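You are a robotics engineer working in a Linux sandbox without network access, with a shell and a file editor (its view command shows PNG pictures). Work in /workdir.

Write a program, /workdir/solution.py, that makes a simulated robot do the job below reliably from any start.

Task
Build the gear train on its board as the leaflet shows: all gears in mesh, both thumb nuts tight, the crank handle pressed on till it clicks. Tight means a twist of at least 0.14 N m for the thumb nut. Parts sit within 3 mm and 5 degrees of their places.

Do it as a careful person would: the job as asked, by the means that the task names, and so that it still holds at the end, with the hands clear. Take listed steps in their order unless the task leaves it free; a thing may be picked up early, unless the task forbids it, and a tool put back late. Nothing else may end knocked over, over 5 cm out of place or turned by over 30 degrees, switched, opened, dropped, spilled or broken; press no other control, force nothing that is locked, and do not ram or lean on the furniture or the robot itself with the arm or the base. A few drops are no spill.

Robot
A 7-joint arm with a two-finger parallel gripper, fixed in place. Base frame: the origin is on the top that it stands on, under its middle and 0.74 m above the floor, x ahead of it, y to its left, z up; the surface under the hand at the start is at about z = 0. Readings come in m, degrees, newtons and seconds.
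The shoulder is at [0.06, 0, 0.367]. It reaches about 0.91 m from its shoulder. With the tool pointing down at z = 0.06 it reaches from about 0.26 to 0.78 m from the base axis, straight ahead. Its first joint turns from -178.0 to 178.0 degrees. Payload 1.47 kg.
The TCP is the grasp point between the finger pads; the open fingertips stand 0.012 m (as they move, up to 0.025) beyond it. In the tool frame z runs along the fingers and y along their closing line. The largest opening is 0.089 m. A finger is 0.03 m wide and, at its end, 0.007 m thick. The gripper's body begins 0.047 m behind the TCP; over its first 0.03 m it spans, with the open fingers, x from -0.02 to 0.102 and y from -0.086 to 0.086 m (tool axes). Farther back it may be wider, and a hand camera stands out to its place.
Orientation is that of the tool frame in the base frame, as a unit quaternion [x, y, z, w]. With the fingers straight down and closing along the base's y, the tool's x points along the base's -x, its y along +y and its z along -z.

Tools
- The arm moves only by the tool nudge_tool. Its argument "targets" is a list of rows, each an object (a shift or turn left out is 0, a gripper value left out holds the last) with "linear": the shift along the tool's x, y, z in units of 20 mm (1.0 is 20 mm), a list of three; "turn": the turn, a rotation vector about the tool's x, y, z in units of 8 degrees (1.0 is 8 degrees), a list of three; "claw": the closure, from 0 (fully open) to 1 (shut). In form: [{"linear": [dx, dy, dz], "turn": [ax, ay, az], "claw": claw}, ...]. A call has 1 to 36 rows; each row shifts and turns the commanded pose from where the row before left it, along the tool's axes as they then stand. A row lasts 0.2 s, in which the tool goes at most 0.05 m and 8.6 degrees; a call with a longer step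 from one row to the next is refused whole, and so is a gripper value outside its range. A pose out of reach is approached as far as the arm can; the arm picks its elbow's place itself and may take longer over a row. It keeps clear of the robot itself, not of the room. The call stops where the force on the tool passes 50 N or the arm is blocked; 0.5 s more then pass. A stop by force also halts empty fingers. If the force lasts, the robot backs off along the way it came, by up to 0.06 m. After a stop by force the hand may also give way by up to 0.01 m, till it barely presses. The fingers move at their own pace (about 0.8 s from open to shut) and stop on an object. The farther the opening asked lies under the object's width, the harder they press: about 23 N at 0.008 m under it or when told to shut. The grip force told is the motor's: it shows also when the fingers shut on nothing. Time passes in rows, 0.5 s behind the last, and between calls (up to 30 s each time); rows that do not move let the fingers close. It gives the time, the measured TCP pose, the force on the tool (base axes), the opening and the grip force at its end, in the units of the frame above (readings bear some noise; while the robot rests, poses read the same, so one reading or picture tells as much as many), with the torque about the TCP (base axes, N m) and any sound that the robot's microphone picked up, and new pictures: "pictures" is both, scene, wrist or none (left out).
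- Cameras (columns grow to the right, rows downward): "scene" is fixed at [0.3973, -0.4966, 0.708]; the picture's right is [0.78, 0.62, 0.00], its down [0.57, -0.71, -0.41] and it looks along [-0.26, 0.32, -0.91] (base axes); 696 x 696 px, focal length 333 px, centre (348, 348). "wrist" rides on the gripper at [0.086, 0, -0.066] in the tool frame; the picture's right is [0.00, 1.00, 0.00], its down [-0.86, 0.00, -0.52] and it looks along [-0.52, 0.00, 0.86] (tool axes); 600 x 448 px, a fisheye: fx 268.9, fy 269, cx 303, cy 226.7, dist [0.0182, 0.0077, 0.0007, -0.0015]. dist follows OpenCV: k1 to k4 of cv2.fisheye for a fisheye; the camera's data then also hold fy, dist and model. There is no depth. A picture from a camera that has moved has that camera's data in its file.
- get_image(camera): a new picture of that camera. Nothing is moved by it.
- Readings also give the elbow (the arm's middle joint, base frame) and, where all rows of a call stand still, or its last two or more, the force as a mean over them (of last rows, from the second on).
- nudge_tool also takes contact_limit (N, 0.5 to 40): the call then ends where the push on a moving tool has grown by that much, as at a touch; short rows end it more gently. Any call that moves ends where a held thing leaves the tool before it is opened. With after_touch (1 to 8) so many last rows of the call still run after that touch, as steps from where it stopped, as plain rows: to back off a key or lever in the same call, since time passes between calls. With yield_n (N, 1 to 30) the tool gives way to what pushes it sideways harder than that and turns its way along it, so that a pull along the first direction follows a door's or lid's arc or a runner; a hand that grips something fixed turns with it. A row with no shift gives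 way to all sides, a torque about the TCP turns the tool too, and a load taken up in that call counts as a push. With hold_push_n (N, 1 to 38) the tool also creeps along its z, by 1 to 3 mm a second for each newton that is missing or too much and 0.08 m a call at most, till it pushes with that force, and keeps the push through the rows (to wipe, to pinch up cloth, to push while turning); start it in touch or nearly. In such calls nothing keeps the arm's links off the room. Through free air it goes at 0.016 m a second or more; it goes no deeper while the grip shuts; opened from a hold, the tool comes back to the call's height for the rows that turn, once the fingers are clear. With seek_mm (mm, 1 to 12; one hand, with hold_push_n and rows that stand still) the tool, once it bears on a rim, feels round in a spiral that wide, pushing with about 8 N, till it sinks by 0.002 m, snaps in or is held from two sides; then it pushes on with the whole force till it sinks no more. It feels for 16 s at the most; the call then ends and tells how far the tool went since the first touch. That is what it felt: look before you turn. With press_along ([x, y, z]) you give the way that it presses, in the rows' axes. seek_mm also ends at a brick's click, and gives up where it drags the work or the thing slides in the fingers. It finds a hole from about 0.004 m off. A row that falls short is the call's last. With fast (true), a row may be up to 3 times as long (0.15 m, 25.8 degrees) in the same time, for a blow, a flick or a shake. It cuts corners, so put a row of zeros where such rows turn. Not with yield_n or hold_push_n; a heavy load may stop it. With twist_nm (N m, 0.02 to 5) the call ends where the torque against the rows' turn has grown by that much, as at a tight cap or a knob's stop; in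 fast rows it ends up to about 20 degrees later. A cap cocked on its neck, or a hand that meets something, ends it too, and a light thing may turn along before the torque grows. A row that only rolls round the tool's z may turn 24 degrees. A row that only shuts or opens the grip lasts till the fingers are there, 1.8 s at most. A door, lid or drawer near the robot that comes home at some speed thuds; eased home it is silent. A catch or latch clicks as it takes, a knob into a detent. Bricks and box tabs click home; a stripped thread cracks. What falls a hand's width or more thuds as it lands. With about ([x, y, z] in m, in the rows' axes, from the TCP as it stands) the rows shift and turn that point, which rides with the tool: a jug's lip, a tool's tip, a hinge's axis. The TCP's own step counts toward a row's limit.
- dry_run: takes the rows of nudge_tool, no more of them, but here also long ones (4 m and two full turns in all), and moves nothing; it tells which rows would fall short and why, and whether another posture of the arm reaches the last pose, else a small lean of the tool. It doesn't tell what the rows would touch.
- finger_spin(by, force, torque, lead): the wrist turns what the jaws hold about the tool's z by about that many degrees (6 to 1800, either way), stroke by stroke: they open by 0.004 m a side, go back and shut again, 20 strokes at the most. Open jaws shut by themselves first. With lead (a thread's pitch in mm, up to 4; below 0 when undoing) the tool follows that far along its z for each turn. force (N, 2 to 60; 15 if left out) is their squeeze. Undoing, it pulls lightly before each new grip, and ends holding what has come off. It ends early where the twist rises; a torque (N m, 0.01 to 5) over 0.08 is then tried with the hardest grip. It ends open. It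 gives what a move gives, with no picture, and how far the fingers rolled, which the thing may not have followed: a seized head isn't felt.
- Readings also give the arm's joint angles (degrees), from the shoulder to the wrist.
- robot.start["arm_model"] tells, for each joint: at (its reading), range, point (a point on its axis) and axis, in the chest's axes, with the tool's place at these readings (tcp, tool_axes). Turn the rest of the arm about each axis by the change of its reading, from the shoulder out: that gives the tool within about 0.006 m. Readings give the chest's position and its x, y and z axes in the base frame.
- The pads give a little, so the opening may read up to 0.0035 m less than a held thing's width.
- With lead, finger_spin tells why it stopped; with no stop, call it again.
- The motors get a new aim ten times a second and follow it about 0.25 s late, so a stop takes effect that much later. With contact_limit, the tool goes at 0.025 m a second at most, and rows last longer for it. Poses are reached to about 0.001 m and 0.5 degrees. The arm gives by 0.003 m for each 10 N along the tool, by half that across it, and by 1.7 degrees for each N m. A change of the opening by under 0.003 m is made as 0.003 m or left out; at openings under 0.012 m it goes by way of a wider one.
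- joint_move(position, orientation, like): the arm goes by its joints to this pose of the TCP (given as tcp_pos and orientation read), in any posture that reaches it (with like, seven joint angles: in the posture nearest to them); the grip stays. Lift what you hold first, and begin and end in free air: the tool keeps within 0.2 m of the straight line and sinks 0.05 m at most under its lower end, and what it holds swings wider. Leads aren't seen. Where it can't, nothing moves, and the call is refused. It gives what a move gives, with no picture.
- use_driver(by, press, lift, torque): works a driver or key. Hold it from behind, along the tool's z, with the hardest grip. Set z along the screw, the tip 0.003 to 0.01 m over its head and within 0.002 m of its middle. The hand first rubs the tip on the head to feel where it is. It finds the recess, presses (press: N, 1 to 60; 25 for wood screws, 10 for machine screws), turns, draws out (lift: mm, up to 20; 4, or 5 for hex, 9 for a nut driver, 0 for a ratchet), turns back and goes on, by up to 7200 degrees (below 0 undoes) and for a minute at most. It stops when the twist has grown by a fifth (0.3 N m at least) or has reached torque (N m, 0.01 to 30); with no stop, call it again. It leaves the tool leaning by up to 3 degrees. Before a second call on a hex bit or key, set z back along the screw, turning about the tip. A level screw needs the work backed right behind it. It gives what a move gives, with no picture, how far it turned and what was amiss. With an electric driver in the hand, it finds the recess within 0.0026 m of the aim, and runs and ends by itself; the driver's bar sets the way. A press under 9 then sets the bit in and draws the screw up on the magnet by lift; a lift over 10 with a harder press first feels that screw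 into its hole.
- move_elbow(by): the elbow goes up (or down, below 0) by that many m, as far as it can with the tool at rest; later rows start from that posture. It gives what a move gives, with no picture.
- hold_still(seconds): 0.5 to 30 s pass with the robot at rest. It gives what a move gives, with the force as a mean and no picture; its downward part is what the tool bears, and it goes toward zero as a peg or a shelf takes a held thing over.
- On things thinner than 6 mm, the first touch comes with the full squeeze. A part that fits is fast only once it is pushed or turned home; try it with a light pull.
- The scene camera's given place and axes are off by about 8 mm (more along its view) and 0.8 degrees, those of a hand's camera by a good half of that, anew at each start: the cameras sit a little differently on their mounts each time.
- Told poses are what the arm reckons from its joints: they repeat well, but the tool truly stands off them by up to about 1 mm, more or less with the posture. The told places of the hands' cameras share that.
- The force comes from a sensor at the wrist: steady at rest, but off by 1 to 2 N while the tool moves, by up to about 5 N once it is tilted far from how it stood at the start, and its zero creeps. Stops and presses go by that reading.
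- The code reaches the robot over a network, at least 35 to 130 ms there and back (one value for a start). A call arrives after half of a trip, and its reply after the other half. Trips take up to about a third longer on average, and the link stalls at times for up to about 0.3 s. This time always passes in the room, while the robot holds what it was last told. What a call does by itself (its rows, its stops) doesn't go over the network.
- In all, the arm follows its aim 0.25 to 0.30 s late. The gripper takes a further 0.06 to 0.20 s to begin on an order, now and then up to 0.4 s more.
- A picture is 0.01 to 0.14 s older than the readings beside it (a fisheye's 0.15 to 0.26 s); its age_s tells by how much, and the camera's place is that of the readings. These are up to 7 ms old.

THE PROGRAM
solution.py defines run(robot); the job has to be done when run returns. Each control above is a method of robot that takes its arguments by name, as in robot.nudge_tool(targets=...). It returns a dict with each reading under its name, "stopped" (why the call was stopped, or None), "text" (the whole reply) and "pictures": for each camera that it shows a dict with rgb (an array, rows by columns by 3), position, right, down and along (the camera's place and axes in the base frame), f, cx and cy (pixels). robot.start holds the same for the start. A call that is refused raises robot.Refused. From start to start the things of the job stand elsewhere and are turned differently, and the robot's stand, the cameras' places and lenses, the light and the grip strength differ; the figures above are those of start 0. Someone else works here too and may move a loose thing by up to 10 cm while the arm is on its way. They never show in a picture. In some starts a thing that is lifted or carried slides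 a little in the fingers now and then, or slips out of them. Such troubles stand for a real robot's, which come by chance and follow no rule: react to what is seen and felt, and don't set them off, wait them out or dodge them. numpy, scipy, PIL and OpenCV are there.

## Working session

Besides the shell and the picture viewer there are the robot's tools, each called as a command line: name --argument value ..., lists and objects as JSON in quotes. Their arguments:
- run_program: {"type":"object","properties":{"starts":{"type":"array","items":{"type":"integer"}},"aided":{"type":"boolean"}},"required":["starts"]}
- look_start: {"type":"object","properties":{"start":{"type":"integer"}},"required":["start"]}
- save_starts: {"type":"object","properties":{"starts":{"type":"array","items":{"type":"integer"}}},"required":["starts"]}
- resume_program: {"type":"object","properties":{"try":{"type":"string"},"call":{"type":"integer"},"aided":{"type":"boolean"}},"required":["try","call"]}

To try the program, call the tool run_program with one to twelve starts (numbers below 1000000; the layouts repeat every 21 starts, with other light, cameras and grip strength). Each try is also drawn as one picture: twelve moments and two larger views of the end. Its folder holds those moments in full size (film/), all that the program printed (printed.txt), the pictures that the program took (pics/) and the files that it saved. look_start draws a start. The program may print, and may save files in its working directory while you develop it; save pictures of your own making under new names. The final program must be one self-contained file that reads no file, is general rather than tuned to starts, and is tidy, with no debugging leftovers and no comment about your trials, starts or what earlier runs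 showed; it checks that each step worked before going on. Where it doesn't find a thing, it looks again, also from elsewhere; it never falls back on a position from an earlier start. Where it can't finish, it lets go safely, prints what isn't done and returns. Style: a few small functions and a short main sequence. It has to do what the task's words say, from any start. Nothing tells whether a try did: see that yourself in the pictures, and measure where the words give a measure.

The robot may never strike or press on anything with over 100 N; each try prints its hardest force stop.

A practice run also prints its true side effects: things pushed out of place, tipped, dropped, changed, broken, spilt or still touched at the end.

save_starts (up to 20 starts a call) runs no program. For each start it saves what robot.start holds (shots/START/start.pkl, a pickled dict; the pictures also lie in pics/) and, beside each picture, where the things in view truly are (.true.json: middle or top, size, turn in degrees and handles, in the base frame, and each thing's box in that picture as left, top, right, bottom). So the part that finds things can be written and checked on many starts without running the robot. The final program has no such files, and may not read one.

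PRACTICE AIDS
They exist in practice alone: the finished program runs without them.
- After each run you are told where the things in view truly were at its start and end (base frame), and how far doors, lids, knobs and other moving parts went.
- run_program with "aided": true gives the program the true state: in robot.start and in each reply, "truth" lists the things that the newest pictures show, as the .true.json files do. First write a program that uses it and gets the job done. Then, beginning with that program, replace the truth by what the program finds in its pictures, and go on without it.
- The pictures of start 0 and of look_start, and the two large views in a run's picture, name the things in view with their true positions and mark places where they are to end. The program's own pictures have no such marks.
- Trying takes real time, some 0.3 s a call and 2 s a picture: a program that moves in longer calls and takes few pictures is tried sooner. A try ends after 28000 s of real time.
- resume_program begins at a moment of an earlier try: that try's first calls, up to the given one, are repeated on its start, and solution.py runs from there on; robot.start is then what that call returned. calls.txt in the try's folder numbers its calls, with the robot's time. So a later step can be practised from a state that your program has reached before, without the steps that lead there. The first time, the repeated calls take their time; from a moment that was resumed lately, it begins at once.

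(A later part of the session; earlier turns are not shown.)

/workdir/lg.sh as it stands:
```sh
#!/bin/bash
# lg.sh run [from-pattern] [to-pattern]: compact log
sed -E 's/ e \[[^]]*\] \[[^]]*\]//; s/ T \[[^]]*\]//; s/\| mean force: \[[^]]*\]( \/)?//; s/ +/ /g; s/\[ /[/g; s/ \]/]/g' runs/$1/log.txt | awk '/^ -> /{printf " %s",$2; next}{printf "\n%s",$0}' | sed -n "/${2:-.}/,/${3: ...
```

run_program --starts '[0,3,6,14]' --aided true

```text
start 0: the program ran to its end; ended at 1218 s after 557 calls; force stops 0; side effects: none; picture: runs/020_start0/film.png
truly, at the start (base frame, m): drive pinion middle [0.41, 0.069, 0.029], turned -125.0 degrees; double gear middle [0.378, 0.309, 0.011], turned -39.0 degrees; double gear middle [0.175, 0.114, 0.011], turned -62.0 degrees; double gear middle [0.212, 0.346, 0.011], turned -172.0 degrees; output gear middle [0.334, 0.17, 0.012], turned 109.0 degrees; short spacer middle [0.331, -0.346, 0.006], turned -13.0 degrees; short spacer middle [0.418, -0.234, 0.006], turned 90.0 degrees; medium spacer middle [0.326, -0.411, 0.012], turned -156.0 degrees; medium spacer middle [0.36, -0.562, 0.012], turned 124.0 degrees; long spacer middle [0.39, -0.516, 0.017], turned -134.0 degrees; bridge bar middle [0.397, -0.105, 0.005], turned -54.0 degrees; hand crank middle [0.161, -0.638, 0.011], turned -139.0 degrees; output pointer middle [0.408, -0.453, 0.005], turned 87.0 degrees; thumb nut middle [0.191, -0.358, 0.007], turned -17.0 degrees; thumb nut middle [0.344, -0.466, 0.007], turned 66.0 degrees; crank handle middle [0.373, -0.374, 0.009], turned -126.0 degrees
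truly, at the end (base frame, m): drive pinion middle [0.26, -0.045, 0.05], turned -149.0 degrees; double gear middle [0.26, -0.097, 0.032], turned -169.0 degrees; double gear middle [0.26, -0.15, 0.043], turned -172.0 degrees; double gear middle [0.26, -0.202, 0.055], turned 8.0 degrees; output gear middle [0.26, -0.255, 0.067], turned 33.0 degrees; medium spacer middle [0.26, -0.098, 0.055], turned 170.0 degrees; bridge bar middle [0.26, -0.15, 0.071], turned -90.0 degrees; hand crank middle [0.26, -0.032, 0.079], turned 91.0 degrees; output pointer middle [0.26, -0.267, 0.073], turned -87.0 degrees; thumb nut middle [0.26, -0.203, 0.084], turned -139.0 degrees; thumb nut middle [0.26, -0.097, 0.084], turned -79.0 degrees; crank handle middle [0.26, -0.015, 0.09], turned -150.0 degrees; gear train leaflet middle [0.572, -0.147, 0.133], turned -89.0 degrees
built 16 |

start 3: the program ran to its end; ended at 1588 s after 926 calls; force stops 0; side effects: none; picture: runs/020_start3/film.png
truly, at the start (base frame, m): drive pinion middle [0.339, -0.072, 0.029], turned 83.0 degrees; double gear middle [0.398, 0.202, 0.011], turned 44.0 degrees; double gear middle [0.2, 0.056, 0.011], turned -48.0 degrees; double gear middle [0.263, 0.213, 0.011], turned 10.0 degrees; output gear middle [0.39, 0.053, 0.012], turned -93.0 degrees; short spacer middle [0.238, -0.455, 0.006], turned 3.0 degrees; short spacer middle [0.213, -0.402, 0.006], turned -77.0 degrees; medium spacer middle [0.312, -0.729, 0.012], turned 134.0 degrees; medium spacer middle [0.372, -0.497, 0.012], turned 54.0 degrees; long spacer middle [0.033, -0.233, 0.017], turned -22.0 degrees; bridge bar middle [0.345, -0.356, 0.005], turned 42.0 degrees; hand crank middle [0.313, -0.503,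 0.011], turned 119.0 degrees; output pointer middle [0.052, -0.461, 0.005], turned 156.0 degrees; thumb nut middle [0.311, -0.148, 0.007], turned -131.0 degrees; thumb nut middle [0.207, -0.597, 0.007], turned -115.0 degrees; crank handle middle [0.42, -0.654, 0.009], turned -141.0 degrees
truly, at the end (base frame, m): drive pinion middle [0.21, -0.094, 0.05], turned 90.0 degrees; double gear middle [0.21, -0.147, 0.032], turned -48.0 degrees; double gear middle [0.21, -0.2, 0.043], turned -113.0 degrees; double gear middle [0.21, -0.252, 0.055], turned -111.0 degrees; output gear middle [0.21, -0.305, 0.068], turned 153.0 degrees; medium spacer middle [0.21, -0.147, 0.055], turned 66.0 degrees; bridge bar middle [0.21, -0.2, 0.071], turned 90.0 degrees; hand crank middle [0.313, -0.503, 0.011], turned 119.0 degrees; output pointer middle [0.052, -0.461, 0.005], turned 156.0 degrees; thumb nut middle [0.21, -0.147, 0.084], turned 30.0 degrees; thumb nut middle [0.113, -0.536, 0.007], turned -151.0 degrees; crank handle middle [0.42, -0.654, 0.009], turned -141.0 degrees; gear train leaflet middle [0.521, -0.243, 0.133], turned -89.0 degrees
built 12 | TROUBLE the long spacer is not in the fingers | TROUBLE the thumb nut cannot be held the right way | TROUBLE the thumb nut cannot be held the right way | TROUBLE the thumb nut cannot be held the right way | TROUBLE the thumb nut cannot be held the right way | TROUBLE the thumb nut cannot be held the right way | TROUBLE the thumb nut cannot be held the right way | Not done: thumb nut

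start 6: the program ran to its end; ended at 496 s after 313 calls; force stops 0; side effects: none; picture: runs/020_start6/film.png
truly, at the start (base frame, m): drive pinion middle [0.373, 0.119, 0.029], turned -161.0 degrees; double gear middle [0.464, 0.278, 0.011], turned 116.0 degrees; double gear middle [0.17, 0.12, 0.011], turned -37.0 degrees; double gear middle [0.205, 0.289, 0.011], turned -55.0 degrees; output gear middle [0.406, 0.012, 0.012], turned 172.0 degrees; short spacer middle [0.383, -0.462, 0.006], turned 128.0 degrees; short spacer middle [0.39, -0.358, 0.006], turned -112.0 degrees; medium spacer middle [0.166, -0.103, 0.012], turned -110.0 degrees; medium spacer middle [0.139, -0.169, 0.012], turned -147.0 degrees; long spacer middle [0.364, -0.212, 0.017], turned -153.0 degrees; bridge bar middle [0.4, -0.289, 0.005], turned 24.0 degrees; hand crank middle [0.418, -0.098, 0.011], turned 164.0 degrees; output pointer middle [0.436, -0.182, 0.005], turned -97.0 degrees; thumb nut middle [0.395, -0.532, 0.007], turned -39.0 degrees; thumb nut middle [0.211, -0.444, 0.007], turned 113.0 degrees; crank handle middle [0.285, -0.383, 0.009], turned -68.0 degrees
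truly, at the end (base frame, m): drive pinion middle [0.26, -0.044, 0.05], turned 151.0 degrees; double gear middle [0.26, -0.097, 0.032], turned 11.0 degrees; double gear middle [0.26, -0.15, 0.044], turned -53.0 degrees; double gear middle [0.26, -0.203, 0.055], turned -171.0 degrees; output gear middle [0.26, -0.255, 0.068], turned 153.0 degrees; short spacer middle [0.39, -0.358, 0.006], turned -112.0 degrees; medium spacer middle [0.166, -0.103, 0.012], turned -110.0 degrees; bridge bar middle [0.4, -0.289, 0.005], turned 24.0 degrees; hand crank middle [0.418, -0.098, 0.011], turned 164.0 degrees; output pointer middle [0.436, -0.182, 0.005], turned -97.0 degrees; thumb nut middle [0.395, -0.532, 0.007], turned -39.0 degrees; thumb nut middle [0.211, -0.444, 0.007], turned 113.0 degrees; crank handle middle [0.285, -0.383, 0.009], turned -68.0 degrees; gear train leaflet middle [0.579, -0.15, 0.133], turned -90.0 degrees
built 8 | TROUBLE the way is barred | TROUBLE the medium spacer cannot be grasped where it is | TROUBLE the medium spacer cannot be grasped where it is | TROUBLE the medium spacer cannot be grasped where it is | TROUBLE the way is barred | TROUBLE the medium spacer cannot be grasped where it is | Not done: medium spacer

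start 14: the program ran to its end; ended at 1480 s after 829 calls; force stops 0; side effects: none; picture: runs/020_start14/film.png
truly, at the start (base frame, m): drive pinion middle [0.42, -0.05, 0.029], turned 40.0 degrees; double gear middle [0.435, 0.291, 0.011], turned -68.0 degrees; double gear middle [0.169, 0.131, 0.011], turned -7.0 degrees; double gear middle [0.218, 0.3, 0.011], turned 17.0 degrees; output gear middle [0.393, 0.101, 0.012], turned 170.0 degrees; short spacer middle [0.127, -0.554, 0.006], turned 150.0 degrees; short spacer middle [0.229, -0.384, 0.006], turned 89.0 degrees; medium spacer middle [0.419, -0.159, 0.012], turned -33.0 degrees; medium spacer middle [0.364, -0.395, 0.012], turned 77.0 degrees; long spacer middle [0.098, -0.46, 0.017], turned 34.0 degrees; bridge bar middle [0.408, -0.267, 0.005], turned 48.0 degrees; hand crank middle [0.08, -0.137, 0.011], turned -178.0 degrees; output pointer middle [0.461, -0.417, 0.005], turned 19.0 degrees; thumb nut middle [0.424, -0.514, 0.007], turned -60.0 degrees; thumb nut middle [0.274, -0.684, 0.007], turned -166.0 degrees; crank handle middle [0.262, -0.43, 0.009], turned -62.0 degrees
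truly, at the end (base frame, m): drive pinion middle [0.26, -0.044, 0.05], turned -28.0 degrees; double gear middle [0.26, -0.097, 0.032], turned -169.0 degrees; double gear middle [0.26, -0.15, 0.043], turned -112.0 degrees; double gear middle [0.26, -0.202, 0.055], turned -112.0 degrees; output gear middle [0.26, -0.255, 0.068], turned 153.0 degrees; medium spacer middle [0.26, -0.097, 0.055], turned 101.0 degrees; bridge bar middle [0.26, -0.15, 0.071], turned -90.0 degrees; hand crank middle [0.08, -0.137, 0.011], turned -178.0 degrees; output pointer middle [0.461, -0.417, 0.005], turned 19.0 degrees; thumb nut middle [0.26, -0.203, 0.084], turned 162.0 degrees; thumb nut middle [0.286, -0.1, 0.044], turned 73.0 degrees; crank handle middle [0.262, -0.43, 0.009], turned -62.0 degrees; gear train leaflet middle [0.579, -0.15, 0.133], turned -90.0 degrees
built 13 | TROUBLE the pinion is not in the fingers | TROUBLE no crank was found | TROUBLE no crank was found | TROUBLE no crank was found | TROUBLE no crank was found | TROUBLE no crank was found | TROUBLE no crank was found | Not done: crank
```

```bash
cd /workdir && cat > f.sh <<'E'
#!/bin/bash
# f.sh run from to : compact log without the routine lines
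W=${W:-210} ./lg.sh "$@" | grep -v 'grasp cost 200\|^ elbow\| board ' | sed -E 's/stopped in row ([0-9]+): the force on the tool.*/TOUCH\1/; s/ (score|share) / /g; s/ TRUE-fit/ T/'
E
chmod +x f.sh; ./f.sh 020_start0 'STEP crank' | tail -32; ./f.sh 020_start3 'STEP thumb nut 1' 'STEP thumb nut 3 1' | head -40
```

```text
 lowered to 68.0, left 0.6 t 1043.8 p [260.2 -44.9 97.8] F [-1.3, 0.9, 3.8] w 24.4 22.5 q [-17, -11, 4, 177, 33, 19, -136] | 
 inspected crank 0.67 [0.03 -0.03 0.29] yaw 177.4 T [0.5 0.1 -0.3] tilt 4/0 x_066_seat
STEP handle 0 0 t 1054.6
 inspected crank 0.66 [0. -0. 0.01] yaw 178.2 T [0.6 0.1 -0.5] tilt 4/0 x_067_seat
 located handle 1 0.77 0.86 [373.78 -373.34 8.5] 53.31638628586737 x_068_near x_069_hole
 hole 0 0.98914737
 grasp cost 72 (35, 103, 17)
 gripped t 1079.9 p [382.7 -358.4 31.8] F [-0.1, -0.3, 0.0] w 16.8 23.1 q [-38, 40, 1, 118, -63, 40, -36] 
 lowered to -0.3, left 2.5 t 1092.1 p [269.2 -387.2 31.6] F [-0.2, -0.7, 3.7] w 16.8 22.1 q [-158, 92, 51, 127, -163, 8, 49] | 
 located handle 0 0.75 0.79 [289.99 -398.71 12.85] 0.0 x_070_near
 hole 25.7 0.9915193
 grasp cost 5 (5, 0, 17)
 gripped t 1112.0 p [290.7 -398.8 38.2] F [-0.2, -0.3, 0.7] w 16.8 23.4 q [-79, 36, 17, 124, -22, 28, 16] 
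 in hand [0.59 0.54 0.59 0.46 0.47 0.53 0.42] [1.45 -0.68 0.3] [0.11 2.98 0.32] swell -0.17 T [-0.3 0.6 -0.6] tilt 0/3 x_071_held
 lowered to 81.0, left 0.3 t 1126.0 p [260.8 -14.7 119.9] F [-0.1, -0.7, 0.3] w 16.8 22.8 q [-22, -20, 24, 176, 16, 31, -13] | 
 lowered to 81.0, left 0.3 t 1126.9 p [260.8 -14.7 119.9] F [0.0, -0.5, 0.3] w 16.8 22.7 q [-22, -20, 24, 176, 16, 31, -13] | 
 lowered to 77.0, left 3.9 t 1128.3 p [261.5 -14.9 119.5] F [-0.2, -0.3, 1.7] w 16.8 22.8 q [-22, -19, 24, 176, 16, 31, -13] | TOUCH4
 HEARD 'snap' t 1144.2 p [254.2 -3.4 125.1] F [-0.8, 1.8, 3.7] w 0.0 18.8 q [-20, -22, 24, 175, 17, 35, -12] | heard: snap / TOUCH29
 pressed 24 lean 10 yaw -90 t 1144.2 p [254.2 -3.4 125.1] F [-0.8, 1.8, 3.7] w 0.0 18.8 q [-20, -22, 24, 175, 17, 35, -12] | heard: snap / TOUCH29
 pressed 8 lean 5 yaw -90 t 1154.6 p [246.7 -52.4 104.8] F [-0.2, -0.2, 1.2] w 0.0 18.5 q [-27, -17, 17, 180, 12, 22, -20] | TOUCH10
STEP pointer 4 0 t 1155.9
 inspected output gear 0.70 [0.07 0.03 -0.09] yaw 2.9 T [0.3 1.4 -0.6] tilt 0/0 x_072_seat
 located pointer 0 0.82 0.80 [408.14 -451.09 4.79] 86.9879054758858 x_073_near
 grasp cost 12 (0, 140, 25)
 gripped t 1178.7 p [407.6 -463.9 26.9] F [-0.1, -0.5, 0.3] w 24.4 22.7 q [-71, 51, 19, 98, -26, 36, -124] 
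 in hand [0.7 0.6 0.59 0.6 0.6 0.57 0.48] [-0.49 0.25 -0.09] [0.16 -0.18 -0.29] swell -0.05 T [-0.1 0.2 -0.3] tilt 0/0 x_074_held
 lowered to 71.5, left 5.1 t 1193.7 p [260.2 -255. 103.4] F [-0.3, -0.4, 0.0] w 24.4 23.1 q [-48, 4, -4, 159, 0, 17, 35] | TOUCH10
 in hand [0.71 0.64 0.63 0.62 0.59 0.61 0.58] [-0.02 -0.05 0.02] [0.03 -0.08 -0.43] swell -0.04 T [-0.2 0.1 -0.2] tilt 0/0 x_075_held
 lowered to 71.5, left 0.9 t 1203.8 p [259.7 -254.6 99.2] F [1.4, -2.5, 1.2] w 24.4 22.8 q [-47, 5, -4, 159, -1, 15, 37] | 
 lowered to 71.5, left -0.4 t 1204.7 p [259.9 -254.6 97.9] F [1.4, -2.6, 1.1] w 24.4 23.2 q [-47, 5, -4, 159, -1, 15, 37] | 
 lowered to 67.5, left 0.6 t 1206.2 p [259.8 -254.6 94.9] F [1.3, -2.4, 2.6] w 24.4 22.9 q [-47, 6, -4, 159, -1, 14, 37] | 
 inspected pointer 0.86 [-0.05 -0. 0.77] yaw 2.8 T [-0.3 0.2 0.1] tilt 0/0 x_076_seat
STEP thumb nut 1 0 t 682.8
 located thumb nut 0 0.70 0.88 [311.41 -146.98 7.] -11.396391490247982 x_061_near
 grasp cost 15 (0, 19, 25.5)
 gripped t 696.5 p [311.6 -146.9 27.2] F [-0.2, 0.0, -0.5] w 26.0 28.7 q [-30, 22, 0, 162, 2, -4, -20] 
 in hand [0.88 0.79 0.79 0.78 0.23 0.79 0.25] [0.48 0.1 0.25] [0.01 0.23 -0.02] swell -0.23 T [0. 0.4 -0.5] tilt 0/0 x_062_held
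 lowered to 86.5, left 1.3 t 707.5 p [210.6 -147.7 115.2] F [0.2, 0.5, -0.4] w 26.0 28.0 q [-42, -20, -5, 181, -5, 19, 48] | TOUCH5
 spun t 769.4 p [210.7 -147.3 111.6] F [0.1, 0.2, -0.1] w 38.7 0.0 q [-59, -19, 25, 180, 27, 18, 150] fingers rolled: 1020.0 / strokes: 7
 spun t 831.0 p [210.7 -147.9 109.3] F [0.5, 0.6, -0.3] w 39.2 0.0 q [-60, -18, 26, 180, 28, 18, 130] fingers rolled: 880.0 / strokes: 6
 spun t 876.2 p [210.5 -146.8 108.4] F [0.5, 0.2, -0.2] w 38.7 0.0 q [-35, -18, -17, 181, -18, 16, 19] fingers rolled: 367.0 / strokes: 5 / stopped: the twist at the wrist rose to the torque asked for
 inspected thumb nut 0.86 [-0.09 0.03 0.38] yaw -0.5 T [0. -1.2 -0.1] tilt 0/0 x_063_seat
STEP thumb nut 3 0 t 884.9
 located thumb nut 0 0.70 0.81 [208.7 -596.89 6.99] 5.835530521120705 x_064_near
 grasp cost 2 (0, 22, 25.5)
 gripped t 901.0 p [208.6 -596.4 27.9] F [0.6, 0.5, 0.2] w 26.0 28.1 q [-69, 54, -9, 88, 12, 38, -29] 
 lowered to -0.3, left 0.5 t 909.1 p [183.7 -463. 28.1] F [0.7, 0.4, 1.1] w 26.0 28.1 q [-62, 37, -11, 124, 20, 20, -14] | 
 located thumb nut 0 0.71 0.98 [183.54 -464.13 6.99] -15.203714775459503 x_065_near
 grasp cost 0 (0, 0, 25.5)
 gripped t 923.8 p [183.7 -464. 27.1] F [0.6, 0.5, 0.1] w 26.0 27.9 q [-61, 38, -12, 123, 20, 21, -14] 
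 lowered to -0.3, left 0.5 t 931.6 p [116.3 -536.4 27.3] F [1.0, 0.3, 1.6] w 26.0 28.2 q [-68, 45, -16, 109, 23, 29, -9] | 
 located thumb nut 0 0.68 0.95 [115.5 -536.75 6.99] -30.75710483826093 x_066_near
 grasp cost 1 (0, -7, 25.5)
 gripped t 946.8 p [115.2 -536.6 28.2] F [0.7, 0.7, 0.0] w 26.0 28.6 q [-68, 45, -16, 109, 23, 29, -9] 
 lowered to -0.3, left 0.2 t 954.6 p [183.7 -463. 28.1] F [0.7, 0.6, -0.5] w 26.0 27.8 q [-62, 37, -11, 124, 19, 20, -13] | 
 located thumb nut 0 0.73 0.94 [183.26 -462.95 6.99] -15.52232268935429 x_067_near
 grasp cost 1 (0, 0, 25.5)
 gripped t 969.7 p [183.1 -463.3 28.1] F [0.5, 0.7, 0.2] w 26.0 27.8 q [-62, 37, -11, 124, 20, 21, -14] 
 lowered to -0.3, left 0.3 t 977.4 p [115.5 -536.2 28.1] F [0.5, 0.6, 1.1] w 26.0 27.8 q [-68, 45, -16, 109, 23, 29, -9] | 
 located thumb nut 0 0.68 0.96 [114.69 -536.06 6.99] 29.133001548303255 x_068_near
 grasp cost 1 (0, -7, 25.5)
 gripped t 992.5 p [115. -536.1 28.] F [0.7, 0.7, 0.8] w 26.0 27.1 q [-68, 45, -16, 109, 23, 29, -9] 
 lowered to -0.3, left -0.0 t 1000.4 p [183.3 -462.8 27.7] F [0.5, 0.7, 1.2] w 26.0 28.1 q [-61, 37, -12, 124, 21, 21, -15] | 
TROUBLE the thumb nut cannot be held the right way
 t 1003.2 p [183.5 -462.9 53.] F [0.6, 0.5, 0.2] w 36.1 0.0 q [-60, 33, -14, 125, 19, 24, -14] | 
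STEP thumb nut 3 1 t 1003.2
```

```bash
cd /workdir && W=260 ./f.sh 020_start6 'STEP medium spacer 1 0' 'STEP medium spacer 1 2'; W=260 ./f.sh 020_start14 'STEP thumb nut 1' 'STEP crank 0 1'
```

```text
STEP medium spacer 1 0 t 460.7
 located medium spacer 0 0.80 0.84 [164.54 -102.46 11.38] 0.0 x_049_near
 grasp cost 60 (20, -121, 20)
TROUBLE the way is barred
 t 468.4 p [204.1 -91.1 90.7] F [-0.7, -0.3, -0.3] w 88.7 0.1 q [-12, -11, -18, 178, -32, 27, 165] 
STEP medium spacer 1 1 t 468.4
 located medium spacer 0 0.78 0.84 [164.7 -102.31 11.38] 0.0 x_050_near
TROUBLE the medium spacer cannot be grasped where it is
 t 472.3 p [202.7 -91.1 91.1] F [-0.4, -0.4, 0.0] w 88.7 0.0 q [-13, -11, -17, 178, -32, 27, 165] 
STEP medium spacer 1 2 t 472.3
STEP thumb nut 1 0 t 718.0
 located thumb nut 0 0.77 0.88 [274.19 -683.52 6.99] 14.545100805507802 x_069_near
 grasp cost 7 (5, 27, 25.5)
 gripped t 734.9 p [274.4 -683.4 28.3] F [0.0, -0.7, 0.8] w 26.0 27.9 q [-70, 74, -7, 51, 12, 51, -33] 
 lowered to -0.3, left 0.1 t 743.6 p [185.1 -463.9 28.1] F [0.0, -0.3, 1.5] w 26.0 27.9 q [-64, 36, -8, 128, 22, 12, -17] | 
 located thumb nut 0 0.71 0.88 [185.25 -463.76 6.99] -15.52125795282411 x_070_near
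 grasp cost 1 (0, -1, 25.5)
 gripped t 759.0 p [185.9 -464.3 28.] F [0.1, -0.7, 0.6] w 26.0 27.7 q [-61, 38, -12, 123, 20, 21, -14] 
 in hand [0.83 0.74 0.77 0.1 0.24 0.26 0.18] [-2.61 0.23 -0.98] [0.07 0.36 -0.56] swell 0.19 T [3.1 -0.5 -3.3] tilt 0/0 x_071_held
 lowered to 86.5, left 0.2 t 770.1 p [263. -98.2 113.7] F [0.0, -0.9, 0.0] w 26.0 27.8 q [-22, -16, -5, 178, -4, 18, 7] | 
 spun t 790.4 p [262.6 -98.1 110.1] F [-1.1, -1.1, 2.4] w 7.6 27.6 q [-21, -14, -8, 178, -6, 17, -1] fingers rolled: 170.0 / strokes: 2 / stopped: the grip shut on nothing
 spun t 824.7 p [260. -97.3 110.3] F [0.0, -0.9, 0.3] w 14.4 0.0 q [-22, -15, -6, 178, -4, 17, 9] fingers rolled: 175.0 / strokes: 5 / stopped: the twist at the wrist rose to the torque asked for
 inspected thumb nut 0.35 [0.02 -0.02 0.44] yaw 125.0 T [2.4 0.1 28.8] tilt 0/0 x_072_seat
 inspected thumb nut 0.27 [-0.02 0.01 6.24] yaw 119.1 T [3.1 -0.1 34.6] tilt 0/0 x_073_seat
 inspected thumb nut 0.34 [-0.01 0.02 0.3] yaw 89.9 T [2.8 0.1 28.7] tilt 0/0 x_074_seat
STEP thumb nut 3 0 t 844.1
 located thumb nut 0 0.77 0.81 [423.72 -514.08 7.] -0.22524309435359566 x_075_near
 grasp cost 3 (0, -6, 25.5)
 gripped t 859.5 p [423.4 -514.1 27.8] F [-0.1, -1.0, 0.7] w 26.0 27.7 q [-53, 56, -2, 84, 3, 40, 4] 
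 in hand [0.93 0.84 0.83 0.83 0.83 0.17 0.22] [-1.61 0.21 -0.57] [0.06 0.16 0.12] swell 0.05 T [2.5 0. -2.3] tilt 1/0 x_076_held
 lowered to 86.5, left 0.4 t 870.4 p [261.3 -202.8 114.1] F [0.0, -0.9, 0.5] w 26.0 27.9 q [-48, -4, 3, 166, 1, 18, -16] | 
 spun t 932.4 p [260.4 -202.4 110.8] F [0.2, -0.8, 0.6] w 39.2 0.1 q [-43, -4, -2, 167, -2, 16, 157] fingers rolled: 1070.0 / strokes: 7
 spun t 992.1 p [259.7 -202.5 107.5] F [0.3, -0.9, 0.5] w 39.2 0.1 q [-36, -2, -10, 166, -2, 16, 157] fingers rolled: 900.0 / strokes: 6
 spun t 1027.2 p [259.7 -203.1 105.5] F [0.1, -1.1, 0.5] w 38.8 0.0 q [-31, -2, -15, 166, -2, 16, 94] fingers rolled: 311.0 / strokes: 4 / stopped: the twist at the wrist rose to the torque asked for
 inspected thumb nut 0.75 [-0.04 -0.07 0.49] yaw 132.9 T [-0.1 1.1 -0.] tilt 0/0 x_077_seat
STEP crank 0 0 t 1038.2
 inspected pinion 0.66 [-0.05 -0. 0.43] yaw 3.4 T [-0.1 -0.2 0.4] tilt 0/0 x_078_seat
TROUBLE no crank was found
 t 1095.4 p [89.5 -170.7 93.8] F [0.1, -1.8, 0.4] w 88.8 0.1 q [-77, 8, -2, 158, -1, 50, -1] 
STEP crank 0 1 t 1095.4
```

```bash
cd /workdir && wc -l src/*.py
```

```text
   62 src/a_geo.py
  124 src/b_shapes.py
  115 src/c_cam.py
  139 src/d_arm.py
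  127 src/e_parts.py
   83 src/f_moves.py
   74 src/g_find.py
  253 src/h_detect.py
   73 src/i_plan.py
  118 src/j_hand.py
  230 src/k_build.py
 1398 total
```

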